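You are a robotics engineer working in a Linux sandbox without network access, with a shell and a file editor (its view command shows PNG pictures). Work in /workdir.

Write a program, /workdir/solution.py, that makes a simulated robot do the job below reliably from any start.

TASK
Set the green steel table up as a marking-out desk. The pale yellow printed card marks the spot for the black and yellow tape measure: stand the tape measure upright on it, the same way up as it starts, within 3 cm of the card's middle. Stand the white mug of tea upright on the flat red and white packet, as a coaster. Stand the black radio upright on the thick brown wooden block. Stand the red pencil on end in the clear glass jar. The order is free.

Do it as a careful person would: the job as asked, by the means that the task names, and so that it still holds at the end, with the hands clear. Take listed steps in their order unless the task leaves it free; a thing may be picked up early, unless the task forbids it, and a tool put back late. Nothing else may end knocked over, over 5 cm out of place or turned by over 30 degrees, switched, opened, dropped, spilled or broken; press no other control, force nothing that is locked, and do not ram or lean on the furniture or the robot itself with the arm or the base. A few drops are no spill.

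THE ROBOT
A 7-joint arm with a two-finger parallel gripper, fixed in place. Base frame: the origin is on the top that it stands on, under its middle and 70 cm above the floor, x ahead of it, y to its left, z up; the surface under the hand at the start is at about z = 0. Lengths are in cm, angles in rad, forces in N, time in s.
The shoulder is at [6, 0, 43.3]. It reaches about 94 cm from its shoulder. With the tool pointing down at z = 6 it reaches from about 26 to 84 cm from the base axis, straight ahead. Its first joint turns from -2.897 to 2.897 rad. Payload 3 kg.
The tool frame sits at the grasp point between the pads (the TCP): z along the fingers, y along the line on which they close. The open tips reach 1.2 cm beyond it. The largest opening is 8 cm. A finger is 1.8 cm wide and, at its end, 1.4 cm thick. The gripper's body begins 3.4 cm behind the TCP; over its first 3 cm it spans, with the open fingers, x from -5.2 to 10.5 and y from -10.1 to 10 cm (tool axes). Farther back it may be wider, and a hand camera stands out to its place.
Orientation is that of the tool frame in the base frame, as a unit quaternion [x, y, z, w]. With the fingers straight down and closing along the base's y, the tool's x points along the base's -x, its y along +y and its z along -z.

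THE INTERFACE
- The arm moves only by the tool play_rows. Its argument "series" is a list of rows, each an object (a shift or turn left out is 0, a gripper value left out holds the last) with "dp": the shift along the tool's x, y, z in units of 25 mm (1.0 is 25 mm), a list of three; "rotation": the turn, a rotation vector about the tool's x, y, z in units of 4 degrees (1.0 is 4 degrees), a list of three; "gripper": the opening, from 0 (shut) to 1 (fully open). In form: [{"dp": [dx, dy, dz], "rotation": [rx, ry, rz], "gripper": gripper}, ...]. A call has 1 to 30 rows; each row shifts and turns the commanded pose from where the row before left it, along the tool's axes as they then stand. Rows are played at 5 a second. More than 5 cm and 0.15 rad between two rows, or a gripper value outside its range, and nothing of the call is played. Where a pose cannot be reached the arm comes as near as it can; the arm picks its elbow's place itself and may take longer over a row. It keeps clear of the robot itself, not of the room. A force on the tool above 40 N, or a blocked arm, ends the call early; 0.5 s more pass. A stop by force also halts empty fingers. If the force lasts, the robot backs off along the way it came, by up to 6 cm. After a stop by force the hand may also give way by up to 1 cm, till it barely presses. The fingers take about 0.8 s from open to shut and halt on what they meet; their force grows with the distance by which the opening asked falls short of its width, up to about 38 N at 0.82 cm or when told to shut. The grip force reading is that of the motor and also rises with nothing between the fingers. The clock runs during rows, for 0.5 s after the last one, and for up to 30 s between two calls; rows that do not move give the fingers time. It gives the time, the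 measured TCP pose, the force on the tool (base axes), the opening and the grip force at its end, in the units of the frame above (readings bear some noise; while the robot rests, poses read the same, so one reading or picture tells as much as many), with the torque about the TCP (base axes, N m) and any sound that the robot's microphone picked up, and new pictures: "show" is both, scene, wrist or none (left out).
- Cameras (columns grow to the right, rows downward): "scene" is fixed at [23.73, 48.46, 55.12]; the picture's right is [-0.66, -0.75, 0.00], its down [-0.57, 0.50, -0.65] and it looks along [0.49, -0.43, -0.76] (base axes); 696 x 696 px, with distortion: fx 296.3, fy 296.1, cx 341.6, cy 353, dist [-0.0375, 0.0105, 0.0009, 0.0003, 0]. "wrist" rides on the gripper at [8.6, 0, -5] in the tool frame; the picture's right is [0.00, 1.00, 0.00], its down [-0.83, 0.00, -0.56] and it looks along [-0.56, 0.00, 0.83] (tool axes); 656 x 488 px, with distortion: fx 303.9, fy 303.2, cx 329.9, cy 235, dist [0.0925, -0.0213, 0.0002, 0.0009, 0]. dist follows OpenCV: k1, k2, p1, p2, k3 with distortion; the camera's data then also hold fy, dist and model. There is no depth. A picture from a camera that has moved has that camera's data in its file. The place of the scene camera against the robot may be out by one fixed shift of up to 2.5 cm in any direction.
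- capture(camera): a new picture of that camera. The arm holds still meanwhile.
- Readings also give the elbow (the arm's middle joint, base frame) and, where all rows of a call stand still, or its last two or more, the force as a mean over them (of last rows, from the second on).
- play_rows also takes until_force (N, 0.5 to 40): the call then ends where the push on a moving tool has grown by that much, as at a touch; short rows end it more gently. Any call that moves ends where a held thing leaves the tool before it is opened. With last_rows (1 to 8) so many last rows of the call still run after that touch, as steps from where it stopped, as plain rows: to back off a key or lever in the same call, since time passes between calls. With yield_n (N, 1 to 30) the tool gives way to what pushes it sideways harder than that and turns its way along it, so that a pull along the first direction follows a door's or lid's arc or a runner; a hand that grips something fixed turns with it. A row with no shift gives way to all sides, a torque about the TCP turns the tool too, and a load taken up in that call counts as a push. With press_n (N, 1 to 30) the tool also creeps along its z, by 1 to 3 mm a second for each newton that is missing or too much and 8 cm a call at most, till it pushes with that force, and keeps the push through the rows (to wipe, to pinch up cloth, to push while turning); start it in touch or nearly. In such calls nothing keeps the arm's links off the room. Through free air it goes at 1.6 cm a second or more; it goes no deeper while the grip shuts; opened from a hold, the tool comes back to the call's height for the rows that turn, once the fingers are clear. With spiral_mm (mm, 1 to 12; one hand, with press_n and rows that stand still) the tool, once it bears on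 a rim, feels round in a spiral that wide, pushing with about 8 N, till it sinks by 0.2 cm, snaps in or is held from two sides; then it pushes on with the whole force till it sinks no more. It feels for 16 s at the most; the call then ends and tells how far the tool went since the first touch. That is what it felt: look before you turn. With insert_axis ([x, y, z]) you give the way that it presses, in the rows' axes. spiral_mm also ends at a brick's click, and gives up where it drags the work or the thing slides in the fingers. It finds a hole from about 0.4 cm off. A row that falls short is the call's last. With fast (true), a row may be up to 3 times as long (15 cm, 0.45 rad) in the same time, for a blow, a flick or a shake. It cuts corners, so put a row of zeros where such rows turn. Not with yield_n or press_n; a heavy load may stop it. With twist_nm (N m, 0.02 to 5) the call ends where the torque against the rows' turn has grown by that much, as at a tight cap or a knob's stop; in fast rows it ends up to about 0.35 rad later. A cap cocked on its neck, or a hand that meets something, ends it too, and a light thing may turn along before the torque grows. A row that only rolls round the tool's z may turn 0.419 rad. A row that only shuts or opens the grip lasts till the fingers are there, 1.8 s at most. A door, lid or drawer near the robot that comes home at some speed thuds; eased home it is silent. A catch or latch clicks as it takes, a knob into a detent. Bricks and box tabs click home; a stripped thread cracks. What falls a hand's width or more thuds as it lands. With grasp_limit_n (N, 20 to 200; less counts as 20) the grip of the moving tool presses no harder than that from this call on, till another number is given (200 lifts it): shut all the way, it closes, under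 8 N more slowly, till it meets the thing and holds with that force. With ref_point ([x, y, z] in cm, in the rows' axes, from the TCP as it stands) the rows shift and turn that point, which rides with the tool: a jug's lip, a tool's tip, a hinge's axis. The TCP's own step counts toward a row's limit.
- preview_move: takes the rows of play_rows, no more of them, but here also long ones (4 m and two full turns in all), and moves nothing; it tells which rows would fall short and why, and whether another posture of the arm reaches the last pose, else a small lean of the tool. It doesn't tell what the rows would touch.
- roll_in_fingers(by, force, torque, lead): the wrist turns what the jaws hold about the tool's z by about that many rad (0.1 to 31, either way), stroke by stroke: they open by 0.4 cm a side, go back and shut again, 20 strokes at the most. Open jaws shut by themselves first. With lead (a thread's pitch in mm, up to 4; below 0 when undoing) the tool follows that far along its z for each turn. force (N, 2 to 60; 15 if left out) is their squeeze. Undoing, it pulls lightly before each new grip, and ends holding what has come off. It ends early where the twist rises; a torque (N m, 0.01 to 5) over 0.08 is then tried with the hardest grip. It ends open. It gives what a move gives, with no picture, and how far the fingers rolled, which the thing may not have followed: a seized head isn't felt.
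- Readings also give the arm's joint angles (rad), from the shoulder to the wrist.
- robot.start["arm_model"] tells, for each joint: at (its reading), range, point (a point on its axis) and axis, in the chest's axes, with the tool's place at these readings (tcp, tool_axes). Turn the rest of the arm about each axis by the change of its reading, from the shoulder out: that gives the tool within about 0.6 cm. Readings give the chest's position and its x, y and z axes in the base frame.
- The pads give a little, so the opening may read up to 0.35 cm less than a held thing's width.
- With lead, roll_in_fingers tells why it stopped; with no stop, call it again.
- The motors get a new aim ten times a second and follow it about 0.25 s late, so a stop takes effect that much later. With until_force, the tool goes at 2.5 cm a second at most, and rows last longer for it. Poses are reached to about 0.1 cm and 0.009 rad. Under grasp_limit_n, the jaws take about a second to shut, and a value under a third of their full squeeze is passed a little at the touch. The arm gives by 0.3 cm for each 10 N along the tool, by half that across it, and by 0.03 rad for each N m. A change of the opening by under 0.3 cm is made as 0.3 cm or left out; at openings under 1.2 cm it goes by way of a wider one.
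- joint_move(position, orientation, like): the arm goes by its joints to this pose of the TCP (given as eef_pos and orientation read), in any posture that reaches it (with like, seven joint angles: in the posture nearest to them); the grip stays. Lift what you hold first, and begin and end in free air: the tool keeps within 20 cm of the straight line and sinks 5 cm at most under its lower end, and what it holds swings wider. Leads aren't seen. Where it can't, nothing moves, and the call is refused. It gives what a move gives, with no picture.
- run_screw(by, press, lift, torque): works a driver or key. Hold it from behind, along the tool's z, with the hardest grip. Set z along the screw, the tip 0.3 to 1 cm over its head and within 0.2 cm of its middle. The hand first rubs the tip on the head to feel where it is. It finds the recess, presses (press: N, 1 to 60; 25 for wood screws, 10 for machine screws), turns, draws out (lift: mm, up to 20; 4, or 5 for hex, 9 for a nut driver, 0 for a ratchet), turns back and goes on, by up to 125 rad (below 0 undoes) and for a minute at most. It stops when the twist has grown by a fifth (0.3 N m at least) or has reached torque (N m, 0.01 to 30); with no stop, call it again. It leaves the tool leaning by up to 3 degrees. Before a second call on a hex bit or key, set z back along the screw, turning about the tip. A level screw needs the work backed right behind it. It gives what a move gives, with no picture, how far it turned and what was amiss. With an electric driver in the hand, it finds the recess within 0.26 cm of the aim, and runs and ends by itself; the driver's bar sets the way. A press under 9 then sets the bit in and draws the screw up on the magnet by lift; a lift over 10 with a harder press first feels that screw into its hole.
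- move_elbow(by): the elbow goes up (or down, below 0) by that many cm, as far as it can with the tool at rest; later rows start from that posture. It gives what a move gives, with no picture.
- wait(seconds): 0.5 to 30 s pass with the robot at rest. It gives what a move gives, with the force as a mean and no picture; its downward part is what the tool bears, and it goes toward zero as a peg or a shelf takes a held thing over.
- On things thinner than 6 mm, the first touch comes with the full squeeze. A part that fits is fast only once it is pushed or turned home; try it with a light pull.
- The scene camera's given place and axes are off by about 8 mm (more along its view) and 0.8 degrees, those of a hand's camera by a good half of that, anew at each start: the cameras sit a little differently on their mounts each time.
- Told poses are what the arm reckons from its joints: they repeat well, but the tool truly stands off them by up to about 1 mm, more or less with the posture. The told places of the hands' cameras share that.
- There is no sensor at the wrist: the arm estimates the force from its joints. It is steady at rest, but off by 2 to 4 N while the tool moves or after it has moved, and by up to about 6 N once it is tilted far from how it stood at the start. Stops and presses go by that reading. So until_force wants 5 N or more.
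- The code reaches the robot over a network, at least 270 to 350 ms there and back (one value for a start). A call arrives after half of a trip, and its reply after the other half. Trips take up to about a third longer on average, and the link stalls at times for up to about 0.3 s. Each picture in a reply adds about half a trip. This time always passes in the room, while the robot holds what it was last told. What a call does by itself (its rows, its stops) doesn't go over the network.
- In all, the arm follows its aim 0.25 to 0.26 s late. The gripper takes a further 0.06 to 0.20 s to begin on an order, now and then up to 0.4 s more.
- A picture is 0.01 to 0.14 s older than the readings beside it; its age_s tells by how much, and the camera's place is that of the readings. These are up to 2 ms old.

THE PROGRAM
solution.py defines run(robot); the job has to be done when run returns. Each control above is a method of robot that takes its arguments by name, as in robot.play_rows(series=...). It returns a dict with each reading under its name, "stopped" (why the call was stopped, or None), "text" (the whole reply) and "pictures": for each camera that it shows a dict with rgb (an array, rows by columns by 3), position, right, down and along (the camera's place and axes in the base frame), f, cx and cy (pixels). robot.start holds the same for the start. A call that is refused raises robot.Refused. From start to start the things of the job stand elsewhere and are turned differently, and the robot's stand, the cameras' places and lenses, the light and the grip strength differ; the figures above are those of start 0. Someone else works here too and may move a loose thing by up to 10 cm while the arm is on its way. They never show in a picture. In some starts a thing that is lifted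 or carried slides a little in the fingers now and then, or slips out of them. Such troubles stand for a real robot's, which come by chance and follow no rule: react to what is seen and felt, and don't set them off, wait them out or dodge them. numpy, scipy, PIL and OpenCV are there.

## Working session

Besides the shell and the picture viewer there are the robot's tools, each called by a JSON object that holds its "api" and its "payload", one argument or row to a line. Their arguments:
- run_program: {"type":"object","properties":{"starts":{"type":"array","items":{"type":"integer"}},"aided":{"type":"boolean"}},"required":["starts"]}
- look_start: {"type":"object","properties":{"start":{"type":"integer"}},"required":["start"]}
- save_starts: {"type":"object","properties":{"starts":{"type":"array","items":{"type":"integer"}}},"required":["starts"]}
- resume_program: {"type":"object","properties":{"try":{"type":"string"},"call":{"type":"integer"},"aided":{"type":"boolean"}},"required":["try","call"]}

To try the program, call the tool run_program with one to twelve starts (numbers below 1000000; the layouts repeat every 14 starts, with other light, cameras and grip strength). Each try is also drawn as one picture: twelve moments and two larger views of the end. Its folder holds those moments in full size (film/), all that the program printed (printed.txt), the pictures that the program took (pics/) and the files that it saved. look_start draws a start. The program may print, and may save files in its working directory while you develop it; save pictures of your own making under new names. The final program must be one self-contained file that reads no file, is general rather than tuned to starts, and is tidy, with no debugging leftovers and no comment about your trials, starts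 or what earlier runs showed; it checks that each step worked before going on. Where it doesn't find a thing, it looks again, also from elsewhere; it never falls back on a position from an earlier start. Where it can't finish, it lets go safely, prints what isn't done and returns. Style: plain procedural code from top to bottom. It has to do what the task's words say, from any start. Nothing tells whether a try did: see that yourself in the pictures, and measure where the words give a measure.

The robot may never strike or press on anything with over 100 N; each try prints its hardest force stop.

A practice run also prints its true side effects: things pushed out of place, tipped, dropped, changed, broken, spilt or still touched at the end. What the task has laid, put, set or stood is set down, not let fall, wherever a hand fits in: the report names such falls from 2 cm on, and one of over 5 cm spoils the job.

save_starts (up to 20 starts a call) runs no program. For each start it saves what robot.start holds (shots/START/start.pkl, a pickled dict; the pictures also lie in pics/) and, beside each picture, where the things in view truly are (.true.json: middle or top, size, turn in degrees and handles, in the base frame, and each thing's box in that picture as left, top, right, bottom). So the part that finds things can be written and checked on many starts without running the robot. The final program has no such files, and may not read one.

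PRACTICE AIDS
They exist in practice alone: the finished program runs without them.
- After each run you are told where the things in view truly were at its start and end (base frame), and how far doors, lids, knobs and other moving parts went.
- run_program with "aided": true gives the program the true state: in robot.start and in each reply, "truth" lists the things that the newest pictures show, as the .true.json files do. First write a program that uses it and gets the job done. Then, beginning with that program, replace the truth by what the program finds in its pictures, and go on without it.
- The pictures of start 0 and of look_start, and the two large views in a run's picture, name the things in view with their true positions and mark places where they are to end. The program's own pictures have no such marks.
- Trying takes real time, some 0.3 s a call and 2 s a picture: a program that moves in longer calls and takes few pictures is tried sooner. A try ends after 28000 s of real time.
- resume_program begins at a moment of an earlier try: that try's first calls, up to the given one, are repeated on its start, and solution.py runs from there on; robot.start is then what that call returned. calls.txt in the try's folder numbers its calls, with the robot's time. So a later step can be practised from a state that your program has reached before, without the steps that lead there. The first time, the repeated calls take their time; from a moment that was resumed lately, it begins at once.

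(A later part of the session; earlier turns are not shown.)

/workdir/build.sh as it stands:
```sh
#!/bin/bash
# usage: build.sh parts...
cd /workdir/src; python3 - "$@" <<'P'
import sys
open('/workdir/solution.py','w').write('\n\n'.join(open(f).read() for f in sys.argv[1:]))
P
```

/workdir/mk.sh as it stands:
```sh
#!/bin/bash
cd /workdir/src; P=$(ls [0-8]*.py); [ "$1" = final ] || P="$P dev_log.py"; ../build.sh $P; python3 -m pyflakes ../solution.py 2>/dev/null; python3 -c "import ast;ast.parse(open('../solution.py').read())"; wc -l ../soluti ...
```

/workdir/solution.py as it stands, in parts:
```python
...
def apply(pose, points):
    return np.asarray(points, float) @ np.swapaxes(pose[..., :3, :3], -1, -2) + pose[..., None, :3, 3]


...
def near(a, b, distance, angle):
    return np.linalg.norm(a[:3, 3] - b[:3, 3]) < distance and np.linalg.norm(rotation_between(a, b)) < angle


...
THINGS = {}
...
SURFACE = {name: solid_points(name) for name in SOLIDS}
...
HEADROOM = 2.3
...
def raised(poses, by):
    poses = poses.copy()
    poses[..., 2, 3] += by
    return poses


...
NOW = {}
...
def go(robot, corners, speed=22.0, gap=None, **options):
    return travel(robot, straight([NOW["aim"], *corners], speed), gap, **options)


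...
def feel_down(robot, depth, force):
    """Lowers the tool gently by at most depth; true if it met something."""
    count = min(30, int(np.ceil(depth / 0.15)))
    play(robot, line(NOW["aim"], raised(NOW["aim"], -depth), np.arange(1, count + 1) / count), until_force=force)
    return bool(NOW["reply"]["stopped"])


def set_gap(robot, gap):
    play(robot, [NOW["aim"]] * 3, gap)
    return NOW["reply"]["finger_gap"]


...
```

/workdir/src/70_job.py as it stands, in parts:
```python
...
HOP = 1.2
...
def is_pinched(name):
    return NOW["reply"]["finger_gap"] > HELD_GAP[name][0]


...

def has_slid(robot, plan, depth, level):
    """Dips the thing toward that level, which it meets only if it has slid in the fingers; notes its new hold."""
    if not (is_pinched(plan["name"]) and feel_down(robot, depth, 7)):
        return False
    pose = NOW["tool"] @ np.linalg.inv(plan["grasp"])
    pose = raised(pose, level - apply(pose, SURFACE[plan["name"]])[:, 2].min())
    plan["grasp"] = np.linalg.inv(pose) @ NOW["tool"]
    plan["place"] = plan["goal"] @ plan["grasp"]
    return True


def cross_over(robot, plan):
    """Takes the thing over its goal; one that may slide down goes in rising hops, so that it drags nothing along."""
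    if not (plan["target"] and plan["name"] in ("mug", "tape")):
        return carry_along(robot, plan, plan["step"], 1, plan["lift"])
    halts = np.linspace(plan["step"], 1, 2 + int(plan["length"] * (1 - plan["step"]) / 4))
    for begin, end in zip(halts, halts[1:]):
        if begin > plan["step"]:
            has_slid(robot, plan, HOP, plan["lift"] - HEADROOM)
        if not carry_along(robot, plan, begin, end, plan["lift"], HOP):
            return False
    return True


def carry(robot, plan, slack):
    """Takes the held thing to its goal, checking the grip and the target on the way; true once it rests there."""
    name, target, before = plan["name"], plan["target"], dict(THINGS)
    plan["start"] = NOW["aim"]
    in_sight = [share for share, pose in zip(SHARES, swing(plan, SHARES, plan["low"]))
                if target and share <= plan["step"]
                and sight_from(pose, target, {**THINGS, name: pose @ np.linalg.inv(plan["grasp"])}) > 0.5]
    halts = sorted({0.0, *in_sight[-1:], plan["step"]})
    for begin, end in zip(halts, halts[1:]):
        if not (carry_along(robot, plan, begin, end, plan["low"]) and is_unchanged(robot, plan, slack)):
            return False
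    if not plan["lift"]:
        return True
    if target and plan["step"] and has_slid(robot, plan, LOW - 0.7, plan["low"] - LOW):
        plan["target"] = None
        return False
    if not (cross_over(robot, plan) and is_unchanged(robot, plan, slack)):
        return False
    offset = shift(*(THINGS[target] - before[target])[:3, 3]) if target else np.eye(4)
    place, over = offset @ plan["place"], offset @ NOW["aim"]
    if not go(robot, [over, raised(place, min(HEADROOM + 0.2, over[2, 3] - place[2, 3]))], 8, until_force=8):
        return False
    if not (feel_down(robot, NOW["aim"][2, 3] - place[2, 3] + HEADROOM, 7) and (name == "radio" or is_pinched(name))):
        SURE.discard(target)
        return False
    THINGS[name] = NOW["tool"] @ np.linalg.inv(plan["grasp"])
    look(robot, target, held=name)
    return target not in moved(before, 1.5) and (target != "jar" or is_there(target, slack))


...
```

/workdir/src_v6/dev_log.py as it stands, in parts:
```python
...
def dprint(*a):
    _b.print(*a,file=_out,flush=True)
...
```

```bash
cd /workdir && python3 rep.py 028 | cut -c1-900; for s in 178 181; do awk '/PICK (tape|mug) True/,/CARRY/' runs/028_start$s/dev.txt | sed 's/ q \[[^]]*\]//' | cut -c1-130; done
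```

```text
178 : radio->block c1.2 dz-0.25 OK | pencil->jar c5.2 dz0.04 OK | mug->packet c2.5 dz0.53 OK | tape->card c0.7 SLID NOCARRY dz-0.09 ANEW None len4 dz0.03 FAIL | tape->card c0.6 dz0.02 OK |
181 : {LOCATE tape False} pencil->jar c3.9 {LOCATE pencil False} dz0.31 OK | mug->packet c5.8 dz0.18 OK | radio->block c2.8 dz0.53 OK | tape->card c0.5 dz0.05 OK |
189 : radio->block c3.4 dz0.20 OK | pencil->jar c6.4 {LOCATE pencil False} dz0.03 OK | mug->packet c1.7 dz0.17 OK | tape->card c1.2 dz-0.05 OK |
190 : pencil->jar c3.8 nopick FAIL | pencil->jar c3.7 {LOCATE pencil False} dz0.05 OK | mug->packet c2.6 dz0.16 OK | radio->block c1.6 dz-0.26 OK | tape->card c0.5 {track(side) radio UNSURE q0.77 s0.61 (70.2 7.6 6.0 y112)} dz0.03 OK |
191 : pencil->jar c3.4 dz-0.20 OK | mug->packet c4.6 dz0.38 OK | radio->block c1.9 dz-0.22 OK | tape->card c0.4 dz0.03 OK |
192 : radio->block c1.2 dz-0.30 OK | pencil->jar c5.2 nopick FAIL | pencil->jar c6.6 {LOCATE pencil False} dz0.01 OK | mug->packet c2.5 dz0.17 OK | tape->card c0.7 dz0.01 OK |
193 : pencil->jar c5.4 dz-0.29 OK | mug->packet c2.9 dz0.14 OK | radio->block c3.7 dz0.15 OK | tape->card c0.4 dz-0.04 OK |
194 : pencil->jar c3.3 dz-0.06 OK | mug->packet c2.0 dz0.47 OK | radio->block c7.2 [#80 play_ 16  t243 [55.78, -4.36, 18.38] F [-1.2, -0.3, -8.1] gap 0.0 stopped in row 13: the held thing left the tool] NOCARRY dz-5.19 ANEW block len20 dz-0.10 OK | tape->card c0.6 dz-0.02 OK |
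PICK mug True
   #69 play_ 4  t216 [69.1, -45.64, 8.65] F [-1.0, -1.5, -5.2] gap 0.6
   #70 play_ 4  t218 [69.07, -42.42, 8.74] F [-0.6, -2.3, -6.1] gap 0.6
   #71 play_ 1 both t219 [69.05, -42.44, 8.7] F [-0.9, -2.1, -6.1] gap 0.6
  track packet sure q0.99 s0.36 (70.4 -31.1 0.0 y51)
   #72 play_ 6  t222 [69.04, -42.48, 7.94] F [-0.1, -1.8, -5.0] gap 0.6
   #73 play_ 5  t224 [69.06, -42.45, 10.82] F [-1.5, -1.9, -7.6] gap 0.6
   #74 play_ 4  t225 [68.77, -39.16, 12.04] F [-2.4, -1.8, -6.5] gap 0.6
   #75 play_ 8  t228 [68.79, -39.12, 10.83] F [-1.7, -1.7, -4.7] gap 0.6
   #76 play_ 4  t230 [68.36, -35.85, 12.08] F [-1.5, -1.5, -6.3] gap 0.6
   #77 play_ 8  t232 [68.31, -35.88, 10.82] F [-1.2, -1.8, -6.7] gap 0.6
   #78 play_ 4  t234 [67.68, -32.66, 12.05] F [-0.3, -3.5, -6.7] gap 0.56
   #79 play_ 8  t236 [67.71, -32.64, 10.8] F [-0.1, -3.4, -4.6] gap 0.56
   #80 play_ 4  t238 [66.9, -29.59, 12.05] F [-2.0, -2.2, -7.6] gap 0.56
   #81 play_ 1 both t239 [66.92, -29.6, 12.07] F [-1.9, -2.3, -7.4] gap 0.56
  track packet sure q0.95 s1.11 (70.3 -31.1 0.0 y51)
   #82 play_ 2  t241 [66.92, -29.6, 12.07] F [-2.1, -2.2, -7.4] gap 0.56
   #83 play_ 30  t244 [66.93, -29.57, 10.23] F [-1.7, -1.8, -5.2] gap 0.56 stopped in row 14: the force on the tool changed by as 
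   #84 play_ 1 both t246 [66.92, -29.56, 10.23] F [-1.4, -1.7, -5.3] gap 0.56
  track packet sure q0.95 s1.08 (70.4 -31.1 0.0 y51)
CARRY mug->packet True dz 0.53
PICK tape True
   #99 play_ 4  t282 [48.04, -31.44, 6.0] F [-0.1, -2.4, -4.9] gap 3.18
   #100 play_ 14  t286 [52.37, -48.88, 6.09] F [-0.5, 0.4, 1.8] gap 3.2
   #101 play_ 1 both t287 [52.37, -48.88, 6.09] F [-0.3, 0.4, 1.9] gap 3.18
  track card sure q1.28 s0.77 (52.7 -60.4 0.0 y114)
   #102 play_ 6  t289 [52.36, -48.89, 6.09] F [-1.2, -0.4, -0.4] gap 3.18 stopped in row 4: the force on the tool changed by as mu
SLID
CARRY tape->None False dz -0.09
PICK tape True
   #126 play_ 4  t339 [51.78, -44.66, 6.02] F [-0.8, -2.4, -3.0] gap 3.2
   #127 play_ 4  t340 [52.25, -48.51, 6.01] F [-1.0, 0.2, -3.4] gap 3.18
   #128 play_ 1 both t341 [52.27, -48.5, 6.04] F [-0.7, 0.3, -3.3] gap 3.18
  track card sure q1.28 s0.75 (52.7 -60.4 0.0 y114)
   #129 play_ 6  t344 [52.3, -48.5, 5.29] F [-0.9, -1.6, -2.8] gap 3.18
   #130 play_ 2  t345 [52.3, -48.48, 5.72] F [-0.3, -1.4, -3.2] gap 3.18
   #131 play_ 4  t347 [52.57, -52.35, 6.91] F [-0.9, 1.2, -4.1] gap 3.18
   #132 play_ 8  t349 [52.65, -52.38, 5.75] F [-0.1, -0.2, -2.7] gap 3.18
   #133 play_ 4  t351 [52.71, -56.3, 6.94] F [-1.5, 0.0, -4.1] gap 3.18
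   #134 play_ 8  t354 [52.75, -56.27, 5.69] F [-0.8, -0.1, -2.5] gap 3.18
   #135 play_ 4  t355 [52.62, -60.29, 6.87] F [-0.6, -0.1, -4.9] gap 3.18
   #136 play_ 1 both t356 [52.64, -60.3, 6.91] F [-0.7, -0.1, -4.7] gap 3.18
  track card sure q1.22 s0.73 (52.7 -60.4 0.0 y114)
   #137 play_ 2  t358 [52.64, -60.29, 6.91] F [-0.6, 0.1, -4.9] gap 3.18
   #138 play_ 30  t362 [52.7, -60.29, 4.62] F [-1.5, -2.1, -3.0] gap 3.18 stopped in row 18: the force on the tool changed by as m
   #139 play_ 1 both t363 [52.71, -60.29, 4.62] F [-1.3, -2.4, -3.4] gap 3.18
  track card sure q1.13 s0.70 (52.7 -60.4 0.0 y114)
CARRY tape->card True dz 0.02
PICK mug True
   #48 play_ 4  t163 [60.86, -64.21, 9.76] F [0.9, -1.7, -3.3] gap 0.62
   #49 play_ 6  t165 [61.54, -56.94, 9.83] F [0.9, -2.8, -3.5] gap 0.62
   #50 play_ 1 both t166 [61.53, -56.96, 9.78] F [0.8, -2.5, -3.3] gap 0.62
  track packet sure q0.00 s0.00 (64.1 -43.1 0.0 y23)
   #51 play_ 6  t168 [61.48, -56.88, 8.95] F [-0.1, -2.2, -3.4] gap 0.62
   #52 play_ 5  t170 [61.56, -56.93, 11.88] F [0.5, -1.4, -2.8] gap 0.62
   #53 play_ 4  t172 [61.58, -53.89, 13.09] F [-0.6, -3.0, -4.9] gap 0.62
   #54 play_ 8  t174 [61.57, -53.9, 11.9] F [-0.1, -2.5, -3.3] gap 0.62
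   #55 play_ 4  t176 [61.56, -50.98, 13.07] F [-0.5, -3.8, -3.5] gap 0.62
   #56 play_ 8  t178 [61.52, -50.98, 11.92] F [-0.4, -2.9, -3.0] gap 0.62
   #57 play_ 4  t180 [61.34, -48.03, 13.1] F [0.2, -2.3, -3.2] gap 0.62
   #58 play_ 8  t182 [61.3, -47.99, 11.88] F [0.4, -1.6, -1.6] gap 0.62
   #59 play_ 4  t184 [61.05, -45.2, 13.06] F [-0.3, -2.6, -2.6] gap 0.62
   #60 play_ 1 both t185 [61.0, -45.15, 13.05] F [-0.2, -3.0, -2.2] gap 0.62
  track packet sure q0.96 s0.44 (64.0 -43.1 0.0 y23)
   #61 play_ 2  t187 [60.94, -45.21, 13.1] F [0.1, -2.6, -2.5] gap 0.62
   #62 play_ 30  t191 [60.88, -45.16, 10.98] F [-0.5, -2.3, 0.0] gap 0.62 stopped in row 17: the force on the tool changed by as m
   #63 play_ 1 both t192 [60.88, -45.16, 10.98] F [-0.2, -1.9, -0.6] gap 0.62
  track packet sure q0.95 s0.45 (64.1 -43.1 0.0 y23)
CARRY mug->packet True dz 0.18
PICK tape True
   #102 play_ 3  t293 [41.84, -64.77, 5.73] F [1.3, 0.4, -2.9] gap 3.19
   #103 play_ 4  t295 [42.49, -61.4, 6.94] F [0.6, -1.2, -3.3] gap 3.19
   #104 play_ 8  t297 [42.48, -61.4, 5.72] F [0.6, -0.9, -1.8] gap 3.19
   #105 play_ 4  t299 [43.0, -58.06, 6.93] F [-1.1, -1.4, -2.7] gap 3.19
   #106 play_ 8  t301 [43.0, -58.02, 5.73] F [0.1, 0.2, -1.4] gap 3.19
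   #107 play_ 4  t303 [43.37, -54.7, 6.9] F [0.2, -1.2, -2.7] gap 3.19
   #108 play_ 1 both t304 [43.34, -54.71, 6.87] F [0.3, -1.0, -2.7] gap 3.19
  track card sure q1.00 s0.75 (43.4 -54.7 0.0 y118)
   #109 play_ 2  t306 [43.34, -54.71, 6.88] F [0.3, -1.1, -2.6] gap 3.19
   #110 play_ 30  t310 [43.39, -54.7, 4.65] F [1.1, 0.4, -1.5] gap 3.19 stopped in row 18: the force on the tool changed by as muc
   #111 play_ 1 both t311 [43.38, -54.71, 4.65] F [0.9, 0.3, -1.8] gap 3.19
  track card sure q0.75 s0.69 (43.4 -54.7 0.0 y118)
CARRY tape->card True dz 0.05
```

```bash
cd /workdir && awk '/PLAN radio/,/JOB radio/' runs/028_start194/dev.txt | sed 's/ q \[[^]]*\]//' | cut -c1-170; echo; awk '/PLAN pencil/,/JOB pencil/' runs/028_start192/dev.txt | grep -v '   #' | cut -c1-150
```

```text
PLAN radio->block c7.2 g[ 1.5 -0.1 17.6] ax[-0.17 -0.17 -0.97] lift8 place(68.0 11.8 23.6 y140)
   #71 play_ 11  t221 [31.3, 10.11, 26.55] F [-2.7, 0.7, 3.0] gap 3.6
   #72 play_ 1 both t222 [31.3, 10.12, 26.56] F [-2.6, 0.9, 3.0] gap 3.6
  track radio sure q0.95 s1.41 (29.0 9.5 0.0 y3)
   #73 play_ 8  t225 [30.78, 9.78, 21.75] F [-1.4, -0.3, 2.5] gap 3.6
   #74 play_ 1 both t226 [30.78, 9.77, 21.76] F [-1.2, -0.3, 2.5] gap 3.6
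  track radio sure q0.93 s1.12 (28.9 9.5 0.0 y3)
   #75 play_ 7  t229 [30.31, 9.39, 17.55] F [-1.3, -1.3, 1.7] gap 3.6
   #76 play_ 1 both t230 [30.32, 9.39, 17.57] F [-1.2, -1.3, 1.7] gap 3.6
  track radio sure q0.83 s0.81 (29.0 9.5 0.0 y4)
   #77 play_ 3  t233 [30.32, 9.37, 17.56] F [-1.6, -3.6, 2.0] gap 1.1
PICK radio True
   #78 play_ 4  t235 [30.35, 9.36, 19.02] F [-0.6, -1.5, -8.8] gap 1.1
   #79 play_ 16  t239 [44.07, -5.07, 19.04] F [-0.8, 0.3, -9.3] gap 1.1
   #80 play_ 16  t243 [55.78, -4.36, 18.38] F [-1.2, -0.3, -8.1] gap 0.0 stopped in row 13: the held thing left the tool
CARRY radio->block False dz -5.19
ANEW block len20
   #81 play_ 3  t246 [55.81, -4.37, 19.29] F [-0.2, -2.0, -8.5] gap 0.0
   #82 play_ 4  t247 [58.39, -1.85, 19.18] F [-1.1, -1.2, -9.4] gap 0.0
   #83 play_ 1 both t248 [58.39, -1.88, 19.19] F [-0.9, -1.2, -9.2] gap 0.0
  track block sure q0.99 s0.34 (66.9 12.9 0.0 y141)
   #84 play_ 11  t252 [58.45, -1.93, 26.04] F [-0.6, -1.0, -9.1] gap 0.0
   #85 play_ 13  t255 [68.02, 11.81, 25.81] F [-0.2, -1.1, -7.8] gap 0.0
   #86 play_ 1 both t256 [68.03, 11.78, 25.84] F [-0.3, -0.9, -7.7] gap 0.0
  track block sure q1.00 s0.55 (67.0 12.9 0.0 y142)
   #87 play_ 2  t258 [68.15, 11.77, 25.9] F [-1.1, -0.3, -8.3] gap 0.0
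   #88 play_ 30  t263 [68.31, 11.75, 23.47] F [1.8, -1.6, -4.8] gap 0.0 stopped in row 19: the force on the tool changed by as much as was asked
   #89 play_ 1 both t264 [68.31, 11.75, 23.47] F [1.8, -1.6, -4.7] gap 0.0
  track block sure q1.00 s0.50 (67.0 12.9 0.0 y142)
CARRY radio->block True dz -0.10
   #90 play_ 8  t267 [68.3, 11.89, 23.14] F [-2.3, -1.4, 1.5] gap 0.0 stopped in row 8: the force on the tool changed by as much as was asked
   #91 play_ 3  t269 [68.3, 12.01, 23.49] F [-3.8, 1.4, 9.1] gap 3.58
   #92 play_ 7  t272 [68.83, 11.9, 27.35] F [-1.2, -0.9, 1.5] gap 3.6
   #93 play_ 9  t274 [69.96, 12.0, 40.02] F [-1.1, -0.6, 3.6] gap 3.6
   #94 joint 0  t277 [64.04, 12.18, 39.96] F [-0.2, -0.4, 2.4] gap 3.6
   #95 play_ 1 both t278 [64.05, 12.2, 39.96] F [-0.3, -0.4, 2.4] gap 3.6
  track radio sure q0.80 s1.95 (67.8 11.9 6.0 y-35)
JOB radio try 1 in_place True cpu 89

PLAN pencil->jar c5.2 g[4.4 0.  1.4] ax[-0.  0. -1.] lift11 place(66.5 -15.1 10.3 y55)
  track pencil sure q1.00 s1.73 (51.7 -21.6 0.0 y73)
  LOCATE pencil True (57.9 -16.6 0.0 y76)
  track pencil sure q0.00 s1.52 (57.9 -16.6 0.0 y76)
PICK pencil False
JOB pencil try 1 in_place False cpu 66
PLAN pencil->jar c6.6 g[-4.7  0.   1.6] ax[ 0.34 -0.   -0.94] lift11 place(66.5 -15.4 10.6 y-105)
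  track pencil sure q1.00 s1.00 (57.9 -16.6 0.0 y76)
  track pencil sure q1.00 s1.00 (57.9 -16.6 0.0 y76)
  track pencil sure q1.00 s0.89 (57.9 -16.5 0.0 y76)
PICK pencil True
  track jar sure q1.28 s0.53 (66.7 -14.3 0.0 y0)
  track jar sure q0.00 s0.00 (66.7 -14.3 0.0 y0)
  LOCATE pencil False 
  track jar sure q0.00 s0.00 (66.7 -14.3 0.0 y0)
CARRY pencil->jar True dz 0.01
  LOCATE pencil True (67.7 -13.7 5.8 y-117)
  track pencil sure q0.00 s0.00 (67.7 -13.7 5.8 y-117)
JOB pencil try 2 in_place True cpu 82
```

View /workdir/runs/028_start194/film.png

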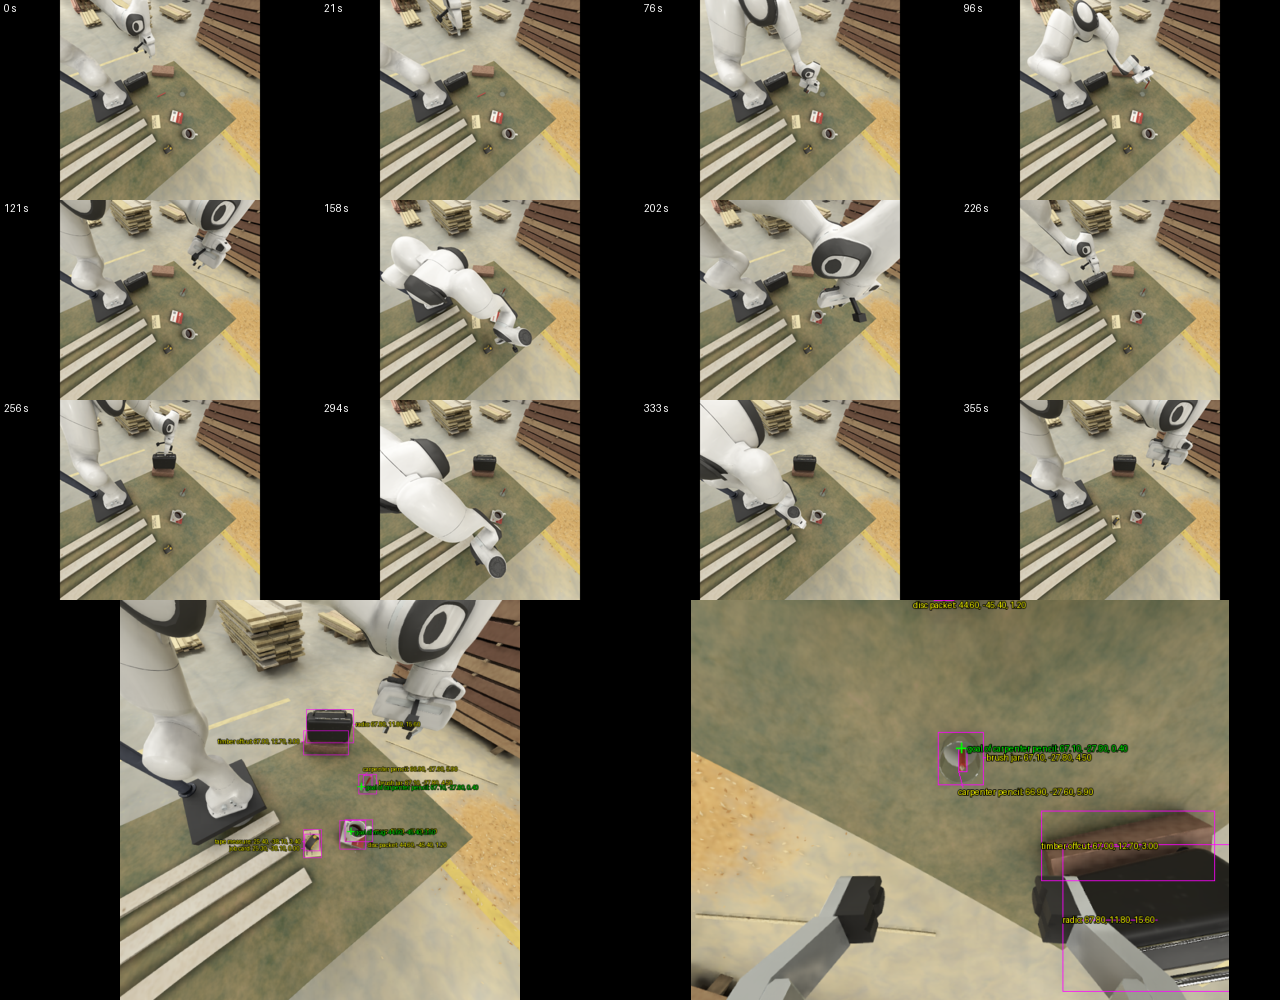

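```bash
cd /workdir && cat > src/x_hop.py <<'E'
# dev scenario: regrip mug/tape shallow in the middle of the hops
_ca=carry_along; _done=set()
def carry_along(robot,plan,begin,end,height,climb=0.0):
    r=_ca(robot,plan,begin,end,height,climb); n=plan['name']
    if r and climb and n not in _done and plan['target']:
        d=np.linalg.norm((THINGS[n]-plan['goal'])[:2,3]); late=round(robot.start['eef_pos'][0]*100)%2
        if d<(0.5 if late else 4.2 if n=='mug' else 9):
            _done.add(n); top=NOW['aim']; feel_down(robot,3.5,7); set_gap(robot,NOW['reply']['finger_gap']+.8)
            go(robot,[top],4); set_gap(robot,0.); dprint('EMULATED',n,'d%.1f'%d)
    return r
_pj=plan_order
def plan_order(todo,things,known):
    c,o=_pj(todo,things,known); return c,o
E
cd src; ../build.sh $(ls [0-8]*.py) dev_log.py x_hop.py; cd ..; python3 -c "import ast;ast.parse(open('solution.py').read())"; tail -15 solution.py | head -3
```

```text
# dev scenario: regrip mug/tape shallow in the middle of the hops
```

{"api": "run_program", "payload": {
  "starts": [0,1,10,13],
  "aided": true
}}

```text
start 0: the program ran to its end; ended at 350 s after 135 calls; force stops 0; side effects: none; picture: runs/029_start0/film.png
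truly, at the start (base frame, cm): tape measure middle [36.1, -13.2, 3.3], turned -45.0 degrees; job card middle [38.6, 11.3, 0.0], turned -102.0 degrees; mug middle [46.8, -5.3, 4.8], turned 98.0 degrees; disc packet middle [57.6, 7.4, 1.3], turned 50.0 degrees; radio middle [64.3, 43.1, 9.6], turned -45.0 degrees; timber offcut middle [86.1, 19.7, 3.0], turned -45.0 degrees; carpenter pencil middle [49.1, 18.6, 0.4], turned 153.0 degrees; brush jar top [66.4, 16.5, 0.4], turned 6.0 degrees; brush jar middle [66.4, 16.5, 4.5], turned 6.0 degrees; radio tuning knob middle [67.7, 32.5, 5.6], turned to 0.0 degrees (shut 0.0, open 270.0); radio volume knob middle [64.4, 35.8, 5.6], turned to 0.0 degrees (shut 0.0, open 270.0)
truly, at the end (base frame, cm): tape measure middle [38.7, 11.4, 3.4], turned 3.0 degrees; job card middle [38.6, 11.3, 0.0], turned -102.0 degrees; mug middle [57.0, 9.1, 7.2], turned 112.0 degrees; disc packet middle [57.6, 7.4, 1.2], turned 50.0 degrees; radio middle [87.1, 19.8, 15.6], turned -45.0 degrees; timber offcut middle [86.1, 19.7, 3.0], turned -45.0 degrees; carpenter pencil middle [66.5, 16.3, 5.9], turned -55.0 degrees; brush jar top [66.4, 16.5, 0.4], turned 6.0 degrees; radio volume knob middle [87.2, 12.5, 11.6], turned to 0.0 degrees (shut 0.0, open 270.0); brush jar middle [66.4, 16.5, 4.5], turned 6.0 degrees; radio tuning knob middle [90.5, 9.2, 11.6], turned to 0.0 degrees (shut 0.0, open 270.0)
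truly, parts that move: radio tuning knob turns from 0 (shut) to 270 (open) degrees: 0 at the start, 0 to 0 on the way, 0 at the end; radio volume knob turns from 0 (shut) to 270 (open) degrees: 0 at the start, 0 to 0 on the way, 0 at the end

start 1: the program ran to its end; ended at 357 s after 131 calls; force stops 0; side effects: none; picture: runs/029_start1/film.png
truly, at the start (base frame, cm): tape measure middle [32.1, -64.9, 3.3], turned 0.0 degrees; job card middle [51.3, -39.7, 0.0], turned 2.0 degrees; mug middle [62.7, -58.4, 4.8], turned 34.0 degrees; disc packet middle [44.7, -27.4, 1.3], turned 177.0 degrees; radio middle [36.6, 10.7, 9.6], turned -65.0 degrees; timber offcut middle [62.8, -3.1, 3.0], turned 81.0 degrees; carpenter pencil middle [25.8, -28.3, 0.4], turned -14.0 degrees; brush jar top [35.0, -13.2, 0.4], turned 62.0 degrees
truly, at the end (base frame, cm): tape measure middle [51.4, -39.6, 3.4], turned 17.0 degrees; job card middle [51.3, -39.7, 0.0], turned 2.0 degrees; mug middle [45.8, -25.8, 7.2], turned 58.0 degrees; disc packet middle [45.1, -27.5, 1.2], turned 177.0 degrees; radio middle [63.4, -3.1, 15.6], turned -99.0 degrees; timber offcut middle [62.8, -3.1, 3.0], turned 81.0 degrees; carpenter pencil middle [35.3, -13.2, 5.9], turned 120.0 degrees; brush jar top [35.0, -13.2, 0.4], turned 62.0 degrees; radio tuning knob middle [56.7, -12.1, 11.6], turned to 0.0 degrees (shut 0.0, open 270.0); radio volume knob middle [57.5, -7.4, 11.6], turned to 0.0 degrees (shut 0.0, open 270.0); brush jar middle [35.0, -13.2, 4.5], turned 62.0 degrees
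truly, parts that move: radio tuning knob turns from 0 (shut) to 270 (open) degrees: 0 at the start, 0 to 0 on the way, 0 at the end; radio volume knob turns from 0 (shut) to 270 (open) degrees: 0 at the start, 0 to 0 on the way, 0 at the end

start 10: the program ran to its end; ended at 467 s after 173 calls; force stops 0; side effects: none; picture: runs/029_start10/film.png
truly, at the start (base frame, cm): tape measure middle [48.1, -31.5, 3.3], turned 0.0 degrees; job card middle [52.7, -60.4, 0.0], turned -66.0 degrees; mug middle [70.7, -49.1, 4.8], turned -144.0 degrees; disc packet middle [70.4, -31.1, 1.3], turned -129.0 degrees; radio middle [43.5, 0.2, 9.6], turned -15.0 degrees; timber offcut middle [77.5, 0.0, 3.0], turned 0.0 degrees; carpenter pencil middle [51.7, -21.5, 0.4], turned 73.0 degrees; brush jar top [66.7, -14.3, 0.4], turned -28.0 degrees; radio volume knob middle [47.2, -6.1, 5.6], turned to 0.0 degrees (shut 0.0, open 270.0); radio tuning knob middle [51.8, -7.3, 5.6], turned to 0.0 degrees (shut 0.0, open 270.0); brush jar middle [66.7, -14.3, 4.5], turned -28.0 degrees
truly, at the end (base frame, cm): tape measure middle [52.9, -60.4, 3.4], turned -21.0 degrees; job card middle [52.7, -60.4, 0.0], turned -66.0 degrees; mug middle [68.0, -33.5, 7.2], turned -137.0 degrees; disc packet middle [70.4, -31.1, 1.2], turned -129.0 degrees; radio middle [77.6, 0.8, 15.6], turned 0.0 degrees; timber offcut middle [77.5, 0.0, 3.0], turned 0.0 degrees; carpenter pencil middle [66.5, -15.4, 5.6], turned 76.0 degrees; brush jar top [66.7, -14.3, 0.4], turned -28.0 degrees; radio volume knob middle [82.8, -4.4, 11.6], turned to 0.0 degrees (shut 0.0, open 270.0); brush jar middle [66.7, -14.3, 4.5], turned -28.0 degrees; radio tuning knob middle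 [87.5, -4.4, 11.6], turned to 0.0 degrees (shut 0.0, open 270.0)
truly, parts that move: radio volume knob turns from 0 (shut) to 270 (open) degrees: 0 at the start, 0 to 0 on the way, 0 at the end; radio tuning knob turns from 0 (shut) to 270 (open) degrees: 0 at the start, 0 to 0 on the way, 0 at the end

start 13: the program ran to its end; ended at 396 s after 136 calls; force stops 0; side effects: none; picture: runs/029_start13/film.png
truly, at the start (base frame, cm): tape measure middle [41.8, -64.8, 3.3], turned 0.0 degrees; job card middle [43.3, -54.8, 0.0], turned -62.0 degrees; mug middle [62.9, -62.5, 4.8], turned 155.0 degrees; disc packet middle [64.0, -43.1, 1.3], turned 23.0 degrees; radio middle [35.3, -6.3, 9.6], turned -4.0 degrees; timber offcut middle [71.7, 4.8, 3.0], turned 170.0 degrees; carpenter pencil middle [69.4, -29.8, 0.4], turned 34.0 degrees; brush jar top [47.4, -20.6, 0.4], turned 114.0 degrees; radio tuning knob middle [44.8, -12.1, 5.6], turned to 0.0 degrees (shut 0.0, open 270.0); radio volume knob middle [40.1, -11.8, 5.6], turned to 0.0 degrees (shut 0.0, open 270.0); brush jar middle [47.4, -20.6, 4.5], turned 114.0 degrees
truly, at the end (base frame, cm): tape measure middle [43.3, -54.7, 3.4], turned -1.0 degrees; job card middle [43.3, -54.8, 0.0], turned -62.0 degrees; mug middle [61.6, -43.7, 7.2], turned 179.0 degrees; disc packet middle [64.0, -43.1, 1.2], turned 23.0 degrees; radio middle [70.9, 5.9, 15.6], turned -17.0 degrees; timber offcut middle [71.7, 4.8, 3.0], turned 170.0 degrees; carpenter pencil middle [47.7, -21.7, 5.7], turned 105.0 degrees; brush jar top [47.4, -20.5, 0.4], turned 114.0 degrees; brush jar middle [47.4, -20.5, 4.5], turned 114.0 degrees
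truly, parts that move: radio tuning knob turns from 0 (shut) to 270 (open) degrees: 0 at the start, 0 to 0 on the way, 0 at the end; radio volume knob turns from 0 (shut) to 270 (open) degrees: 0 at the start, 0 to 0 on the way, 0 at the end
```

```bash
cd /workdir && ./mk.sh; python3 rep.py 029 | cut -c1-1200; for s in 1 10; do awk '/EMULATED/,/JOB/' runs/029_start$s/dev.txt | sed 's/ q \[[^]]*\]//' | cut -c1-120 | head -70; done
```

```text
1595 ../solution.py
0 : pencil->jar c3.5 {LOCATE pencil False} dz-0.01 OK | mug->packet c1.8 EMULATED mug d0.0 dz2.34 OK | radio->block c3.2 dz-0.12 OK | tape->card c0.8 EMULATED tape d0.0 dz2.31 OK |
1 : pencil->jar c4.5 {LOCATE pencil False} dz0.64 OK | tape->card c0.5 EMULATED tape d6.3 SLID dz0.02 OK | mug->packet c2.1 EMULATED mug d0.0 dz2.31 OK | radio->block c2.0 dz-0.23 OK |
10 : radio->block c1.2 dz-0.31 OK | pencil->jar c5.2 nopick FAIL | pencil->jar c6.9 dz0.04 OK | mug->packet c2.5 SLID NOCARRY dz-2.49 ANEW None len8 dz0.12 FAIL | mug->packet c1.7 EMULATED mug d4.0 SLID [#117 play_ 4  t346 [67.11, -29.56, 14.36] F [0.1, 0.7, -0.3] gap 0.0 stopped in row 4: the held thing left the tool] NOCARRY dz2.35 LOST mug LOST mug OK | tape->card c0.7 EMULATED tape d7.7 SLID [#142 play_ 4  t400 [52.87, -55.92, 8.92] F [-1.4, -0.2, 0.1] gap 0.0 stopped in row 4: the held thing left the tool] NOCARRY dz2.08 LOST tape LOST tape FAIL | tape->card c0.5 dz-0.04 OK |
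13 : pencil->jar c3.9 {track pencil UNSURE q0.00 s1.61 (69.3 -29.9 0.0 y34)} nopick FAIL | pencil->jar c5.0 dz0.05 OK | tape->card c0.5 EMULATED tape d6.7 SLID dz0.02 OK | mug->packet c5.9 EMULATED mug d3.0 SLID dz0.57 OK | radio->block c2.8 dz0.64 OK |
EMULATED tape d6.3
   #57 play_ 8  t183 [48.56, -45.36, 6.9] F [-0.2, -0.6, 0.3] gap 3.19 stopped in row 4: the force on the tool changed b
SLID
   #58 play_ 3  t185 [48.64, -45.29, 7.99] F [0.5, 0.1, -2.8] gap 3.19
   #59 play_ 4  t187 [50.09, -42.49, 9.14] F [-0.4, -1.2, -3.2] gap 3.19
   #60 play_ 8  t189 [50.13, -42.48, 7.98] F [-0.4, 0.4, -1.8] gap 3.19
   #61 play_ 4  t191 [51.41, -39.63, 9.09] F [-1.7, -0.7, -2.3] gap 3.19
   #62 play_ 1 both t192 [51.4, -39.65, 9.08] F [-1.7, -0.8, -2.3] gap 3.19
  track card sure q1.08 s0.72 (51.3 -39.6 0.0 y2)
   #63 play_ 2  t194 [51.41, -39.55, 9.1] F [-0.4, -0.2, -2.7] gap 3.19
   #64 play_ 30  t198 [51.42, -39.59, 6.91] F [0.2, -0.5, -1.5] gap 3.19 stopped in row 18: the force on the tool change
   #65 play_ 1 both t199 [51.43, -39.6, 6.91] F [0.4, -0.5, -2.0] gap 3.19
  track card sure q0.96 s0.75 (51.3 -39.6 0.0 y2)
CARRY tape->card True dz 0.02
   #66 play_ 3  t202 [51.34, -39.57, 6.92] F [0.0, -0.4, -0.3] gap 6.19
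   #67 play_ 7  t204 [51.35, -39.58, 11.09] F [-1.6, -0.5, -0.1] gap 6.19
   #68 play_ 16  t208 [51.35, -39.44, 40.03] F [-0.1, -0.6, -1.8] gap 6.19
   #69 joint 0  t210 [49.35, -41.94, 40.01] F [0.5, 0.1, 0.6] gap 6.19
   #70 play_ 1 both t211 [49.36, -41.94, 40.02] F [0.0, 0.5, 0.1] gap 6.19
  track tape sure q0.88 s2.00 (51.6 -39.5 0.1 y-161)
   #71 joint 0  t214 [48.42, -40.53, 40.0] F [-0.1, 0.1, 0.2] gap 6.19
   #72 play_ 1 both t215 [48.45, -40.53, 40.0] F [-0.3, 0.4, -0.1] gap 6.19
  track card sure q1.03 s1.66 (51.3 -39.6 0.0 y2)
JOB tape try 1 in_place True cpu 73
EMULATED mug d0.0
   #97 play_ 1 both t279 [41.32, -26.18, 11.94] F [-1.6, -0.7, 0.6] gap 0.61
  track packet sure q1.00 s0.70 (45.0 -27.4 0.0 y-3)
   #98 play_ 2  t281 [41.4, -26.21, 12.03] F [-2.6, 0.7, 1.9] gap 0.61
   #99 play_ 30  t282 [41.42, -26.23, 11.99] F [-2.2, 0.2, 1.8] gap 0.61 stopped in row 4: the force on the tool changed
   #100 play_ 1 both t283 [41.44, -26.24, 12.01] F [-1.4, -0.7, 1.1] gap 0.61
  track packet sure q1.00 s0.69 (45.1 -27.5 0.0 y-3)
CARRY mug->packet True dz 2.31
   #101 play_ 3  t286 [41.45, -26.24, 12.0] F [-0.7, -1.2, 0.9] gap 3.19
   #102 play_ 7  t288 [41.51, -26.22, 16.18] F [-0.2, -0.9, -0.7] gap 3.19
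   #103 play_ 14  t292 [41.63, -26.26, 39.95] F [-1.2, -1.3, -0.1] gap 3.19
   #104 joint 0  t294 [44.6, -30.34, 40.01] F [-1.3, 0.5, -0.6] gap 3.19
   #105 play_ 1 both t294 [44.57, -30.33, 40.01] F [-1.4, 0.5, -0.6] gap 3.19
  track mug sure q0.69 s2.00 (44.8 -27.3 2.5 y-123)
JOB mug try 1 in_place True cpu 82
EMULATED mug d4.0
   #115 play_ 8  t342 [65.68, -33.04, 12.02] F [-1.2, 2.5, 0.8] gap 0.55 stopped in row 3: the force on the tool changed
SLID
   #116 play_ 3  t344 [65.69, -33.13, 13.23] F [-2.2, 2.4, 1.6] gap 0.96
   #117 play_ 4  t346 [67.11, -29.56, 14.36] F [0.1, 0.7, -0.3] gap 0.0 stopped in row 4: the held thing left the tool
CARRY mug->packet False dz 2.35
LOST mug
LOST mug
   #118 play_ 15  t350 [65.39, -28.79, 40.04] F [-0.4, 1.0, -2.0] gap 0.0
   #119 joint 0  t351 [69.08, -11.0, 40.06] F [-0.7, 0.0, -0.7] gap 0.0
   #120 play_ 1 both t352 [69.05, -11.1, 40.03] F [-0.4, -0.2, -0.6] gap 0.0
  LOCATE mug True (69.3 -32.2 2.5 y-117)
  track mug sure q0.55 s0.59 (69.3 -32.2 2.5 y-117)
JOB mug try 2 in_place True cpu 95
EMULATED tape d7.7
   #140 play_ 8  t397 [52.74, -52.54, 6.86] F [-1.2, 0.9, -0.7] gap 3.18 stopped in row 3: the force on the tool changed
SLID
   #141 play_ 3  t399 [52.71, -52.49, 7.91] F [-0.5, 0.8, -3.2] gap 3.18
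   #142 play_ 4  t400 [52.87, -55.92, 8.92] F [-1.4, -0.2, 0.1] gap 0.0 stopped in row 4: the held thing left the tool
CARRY tape->card False dz 2.08
LOST tape
LOST tape
   #143 play_ 18  t405 [48.37, -50.61, 40.05] F [-0.1, 0.4, -1.0] gap 0.0
   #144 joint 0  t406 [46.57, -52.1, 40.04] F [0.3, 0.6, 0.9] gap 0.0
   #145 play_ 1 both t407 [46.58, -52.1, 40.02] F [0.6, 0.8, 1.0] gap 0.0
  LOCATE tape True (52.7 -52.9 0.0 y166)
  track tape sure q0.68 s1.80 (52.7 -52.9 0.0 y166)
   #146 joint 0  t409 [44.7, -53.53, 39.99] F [-0.5, -0.2, -0.4] gap 0.0
   #147 play_ 1 both t410 [44.69, -53.54, 39.99] F [-0.4, -0.9, -0.4] gap 0.0
  track card sure q1.27 s1.05 (52.7 -60.3 0.0 y114)
JOB tape try 1 in_place False cpu 98
```

```bash
cd /workdir && python3 - <<'E'
p='src/70_job.py'; s=open(p).read()
a=s.index('def has_slid('); b=s.index('def carry(robot, plan, slack):')
new='''def has_slid(robot, plan, depth, level):
    """Dips the thing toward that level, which it meets only if it has slid in the fingers; notes its new hold."""
    name = plan["name"]
    if not (is_pinched(name) and feel_down(robot, depth, 7)):
        return False
    pose = NOW["tool"] @ np.linalg.inv(plan["grasp"])
    THINGS[name] = raised(pose, level - apply(pose, SURFACE[name])[:, 2].min())
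    plan["grasp"] = np.linalg.inv(THINGS[name]) @ NOW["tool"]
    plan["place"] = plan["goal"] @ plan["grasp"]
    return True


def cross_over(robot, plan):
    """Takes the thing over its goal; one that may slide down goes in rising hops, so that it drags nothing along."""
    name, level = plan["name"], plan["lift"] - HEADROOM
    if not (plan["target"] and name in ("mug", "tape")):
        return carry_along(robot, plan, plan["step"], 1, plan["lift"])
    halts = np.linspace(plan["step"], 1, 2 + int(plan["length"] * (1 - plan["step"]) / 4))
    for begin, end in zip(halts, halts[1:]):
        slid = begin > plan["step"] and has_slid(robot, plan, HOP, level)
        if slid and (level < 0.5 or near(THINGS[name], plan["goal"], 4.2, np.pi)):
            # The hold has become shallow, and the thing can stand here till it is gripped anew.
            plan.update(goal=THINGS[name], place=NOW["aim"])
            break
        if not carry_along(robot, plan, begin, end, plan["lift"], HOP):
            return False
    return True


'''
s=s[:a]+new+s[b:]
open(p,'w').write(s)
E
sed -i "s/late=round(robot.start\['eef_pos'\]\[0\]\*100)%2/late=False/" src/x_hop.py; cd src; ../build.sh $(ls [0-8]*.py) dev_log.py x_hop.py; cd ..; python3 -c "import ast;ast.parse(open('solution.py').read())"
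```

```text
(no output)
```

{"api": "run_program", "payload": {
  "starts": [2,7,10,13],
  "aided": true
}}

```text
start 2: the program ran to its end; ended at 437 s after 168 calls; force stops 0; side effects: none; picture: runs/030_start2/film.png
truly, at the start (base frame, cm): tape measure middle [90.4, -3.7, 3.3], turned 45.0 degrees; job card middle [74.0, 11.5, 0.0], turned -9.0 degrees; mug middle [86.6, 2.8, 4.8], turned -139.0 degrees; disc packet middle [79.8, 30.5, 1.3], turned 150.0 degrees; radio middle [25.2, 28.0, 9.6], turned 123.0 degrees; timber offcut middle [48.1, 60.2, 3.0], turned 96.0 degrees; carpenter pencil middle [62.7, 34.3, 0.4], turned 88.0 degrees; brush jar top [64.7, 45.9, 0.4], turned -133.0 degrees; radio volume knob middle [26.7, 35.1, 5.6], turned to 0.0 degrees (shut 0.0, open 270.0); radio tuning knob middle [24.2, 39.1, 5.6], turned to 0.0 degrees (shut 0.0, open 270.0)
truly, at the end (base frame, cm): tape measure middle [74.1, 11.1, 3.4], turned 109.0 degrees; job card middle [74.0, 11.5, 0.0], turned -9.0 degrees; mug middle [79.6, 28.7, 7.2], turned -93.0 degrees; disc packet middle [79.9, 30.6, 1.2], turned 150.0 degrees; radio middle [47.9, 60.3, 15.6], turned 96.0 degrees; timber offcut middle [48.1, 60.2, 3.0], turned 96.0 degrees; carpenter pencil middle [64.7, 45.9, 5.9], turned -1.0 degrees; brush jar top [64.8, 45.9, 0.4], turned -133.0 degrees; brush jar middle [64.8, 45.9, 4.5], turned -133.0 degrees; radio volume knob middle [52.4, 66.0, 11.6], turned to 0.0 degrees (shut 0.0, open 270.0); radio tuning knob middle [51.9, 70.6, 11.6], turned to 0.0 degrees (shut 0.0, open 270.0)
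truly, parts that move: radio volume knob turns from 0 (shut) to 270 (open) degrees: 0 at the start, 0 to 0 on the way, 0 at the end; radio tuning knob turns from 0 (shut) to 270 (open) degrees: 0 at the start, 0 to 0 on the way, 0 at the end

start 7: the program ran to its end; ended at 541 s after 225 calls; force stops 0; side effects: none; picture: runs/030_start7/film.png
truly, at the start (base frame, cm): tape measure middle [15.0, -26.5, 3.3], turned -45.0 degrees; job card middle [61.1, -15.1, 0.0], turned 168.0 degrees; mug middle [33.6, -37.9, 4.8], turned 117.0 degrees; disc packet middle [45.0, -24.3, 1.3], turned 77.0 degrees; radio middle [60.0, 32.3, 9.6], turned 128.0 degrees; timber offcut middle [88.2, 7.6, 3.0], turned -45.0 degrees; carpenter pencil middle [53.6, 15.7, 0.4], turned -101.0 degrees; brush jar top [62.6, 9.3, 0.4], turned -108.0 degrees; brush jar middle [62.6, 9.3, 4.5], turned -108.0 degrees
truly, at the end (base frame, cm): tape measure middle [61.3, -15.9, 3.4], turned 2.0 degrees; job card middle [61.1, -15.1, 0.0], turned 168.0 degrees; mug middle [43.7, -22.7, 7.2], turned 137.0 degrees; disc packet middle [45.1, -24.2, 1.2], turned 77.0 degrees; radio middle [88.7, 6.3, 15.6], turned 132.0 degrees; timber offcut middle [88.2, 7.6, 3.0], turned -45.0 degrees; carpenter pencil middle [62.5, 8.9, 5.9], turned 61.0 degrees; brush jar top [62.7, 9.3, 0.4], turned -108.0 degrees; brush jar middle [62.7, 9.3, 4.5], turned -108.0 degrees

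start 10: the program ran to its end; ended at 429 s after 169 calls; force stops 0; side effects: none; picture: runs/030_start10/film.png
truly, at the start (base frame, cm): tape measure middle [48.1, -31.5, 3.3], turned 0.0 degrees; job card middle [52.7, -60.4, 0.0], turned -66.0 degrees; mug middle [70.7, -49.1, 4.8], turned -144.0 degrees; disc packet middle [70.4, -31.1, 1.3], turned -129.0 degrees; radio middle [43.5, 0.2, 9.6], turned -15.0 degrees; timber offcut middle [77.5, 0.0, 3.0], turned 0.0 degrees; carpenter pencil middle [51.7, -21.5, 0.4], turned 73.0 degrees; brush jar top [66.7, -14.3, 0.4], turned -28.0 degrees; radio volume knob middle [47.2, -6.1, 5.6], turned to 0.0 degrees (shut 0.0, open 270.0); radio tuning knob middle [51.8, -7.3, 5.6], turned to 0.0 degrees (shut 0.0, open 270.0); brush jar middle [66.7, -14.3, 4.5], turned -28.0 degrees
truly, at the end (base frame, cm): tape measure middle [52.9, -60.5, 3.4], turned -21.0 degrees; job card middle [52.7, -60.4, 0.0], turned -66.0 degrees; mug middle [69.2, -32.5, 7.2], turned -128.0 degrees; disc packet middle [70.4, -31.1, 1.2], turned -129.0 degrees; radio middle [77.7, 0.7, 15.6], turned 0.0 degrees; timber offcut middle [77.5, 0.0, 3.0], turned 0.0 degrees; carpenter pencil middle [66.5, -15.3, 5.6], turned -104.0 degrees; brush jar top [66.7, -14.3, 0.4], turned -28.0 degrees; radio volume knob middle [82.9, -4.4, 11.6], turned to 0.0 degrees (shut 0.0, open 270.0); brush jar middle [66.7, -14.3, 4.5], turned -28.0 degrees; radio tuning knob middle [87.6, -4.4, 11.6], turned to 0.0 degrees (shut 0.0, open 270.0)
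truly, parts that move: radio volume knob turns from 0 (shut) to 270 (open) degrees: 0 at the start, 0 to 0 on the way, 0 at the end; radio tuning knob turns from 0 (shut) to 270 (open) degrees: 0 at the start, 0 to 0 on the way, 0 at the end

start 13: the program ran to its end; ended at 517 s after 189 calls; force stops 0; side effects: none; picture: runs/030_start13/film.png
truly, at the start (base frame, cm): tape measure middle [41.8, -64.8, 3.3], turned 0.0 degrees; job card middle [43.3, -54.8, 0.0], turned -62.0 degrees; mug middle [62.9, -62.5, 4.8], turned 155.0 degrees; disc packet middle [64.0, -43.1, 1.3], turned 23.0 degrees; radio middle [35.3, -6.3, 9.6], turned -4.0 degrees; timber offcut middle [71.7, 4.8, 3.0], turned 170.0 degrees; carpenter pencil middle [69.4, -29.8, 0.4], turned 34.0 degrees; brush jar top [47.4, -20.6, 0.4], turned 114.0 degrees; radio tuning knob middle [44.8, -12.1, 5.6], turned to 0.0 degrees (shut 0.0, open 270.0); radio volume knob middle [40.1, -11.8, 5.6], turned to 0.0 degrees (shut 0.0, open 270.0); brush jar middle [47.4, -20.6, 4.5], turned 114.0 degrees
truly, at the end (base frame, cm): tape measure middle [43.4, -54.8, 3.4], turned -1.0 degrees; job card middle [43.3, -54.8, 0.0], turned -62.0 degrees; mug middle [62.1, -42.6, 7.2], turned 158.0 degrees; disc packet middle [64.0, -43.1, 1.2], turned 23.0 degrees; radio middle [70.7, 6.1, 15.6], turned -17.0 degrees; timber offcut middle [71.7, 4.8, 3.0], turned 170.0 degrees; carpenter pencil middle [47.5, -21.1, 5.9], turned 106.0 degrees; brush jar top [47.4, -20.6, 0.4], turned 114.0 degrees; brush jar middle [47.4, -20.6, 4.5], turned 114.0 degrees
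truly, parts that move: radio tuning knob turns from 0 (shut) to 270 (open) degrees: 0 at the start, 0 to 0 on the way, 0 at the end; radio volume knob turns from 0 (shut) to 270 (open) degrees: 0 at the start, 0 to 0 on the way, 0 at the end
```

```bash
cd /workdir && ./mk.sh; python3 rep.py 030 | cut -c1-1500
```

```text
1600 ../solution.py
2 : pencil->jar c4.5 dz-0.02 OK | mug->packet c3.4 {track(side) tape sure q0.63 s0.66 (90.5 -3.5 0.0 y41)} EMULATED mug d3.8 SLID dz-0.03 FAIL | mug->packet c1.0 dz0.17 OK | radio->block c1.8 dz-0.25 OK | tape->card c8.2 EMULATED tape d7.5 SLID NOCARRY dz0.00 ANEW card len8 NOCARRY dz2.26 ANEW card len2 dz0.03 OK |
7 : radio->block c3.4 dz0.27 OK | pencil->jar c6.4 {LOCATE pencil False} dz0.02 OK | mug->packet c1.7 EMULATED mug d3.7 SLID dz0.07 FAIL | mug->packet c1.0 dz0.23 OK | tape->card c1.2 SLID NOCARRY dz-0.09 ANEW None len6 dz1.16 FAIL | tape->card c0.4 EMULATED tape d5.2 SLID dz0.01 FAIL | tape->card c0.4 SLID dz0.01 FAIL | tape->card c0.3 dz2.27 OK |
10 : radio->block c1.2 dz-0.30 OK | pencil->jar c5.2 dz0.15 OK | mug->packet c2.5 EMULATED mug d3.4 SLID dz0.02 FAIL | mug->packet c0.9 dz0.14 OK | tape->card c0.7 EMULATED tape d7.7 SLID dz0.00 FAIL | tape->card c0.5 dz0.07 OK |
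13 : pencil->jar c3.9 {LOCATE pencil False} dz-0.05 OK | mug->packet c5.9 SLID NOCARRY dz-2.50 ANEW None len8 [#50 play_ 4  t164 [61.52, -57.11, 11.66] F [0.6, -1.7, -0.6] gap 0.0 stopped in row 4: the held thing left the tool] NOCARRY dz1.57 LOST mug LOST mug FAIL | tape->card c0.5 EMULATED tape d6.7 SLID dz0.00 FAIL | tape->card c0.4 dz0.08 OK | mug->packet c2.9 EMULATED mug d3.1 SLID dz0.01 FAIL | mug->packet c0.9 nopick FAIL | mug->packet c0.9 dz0.16 OK | radio->block c2.8 dz0.58 OK |
```

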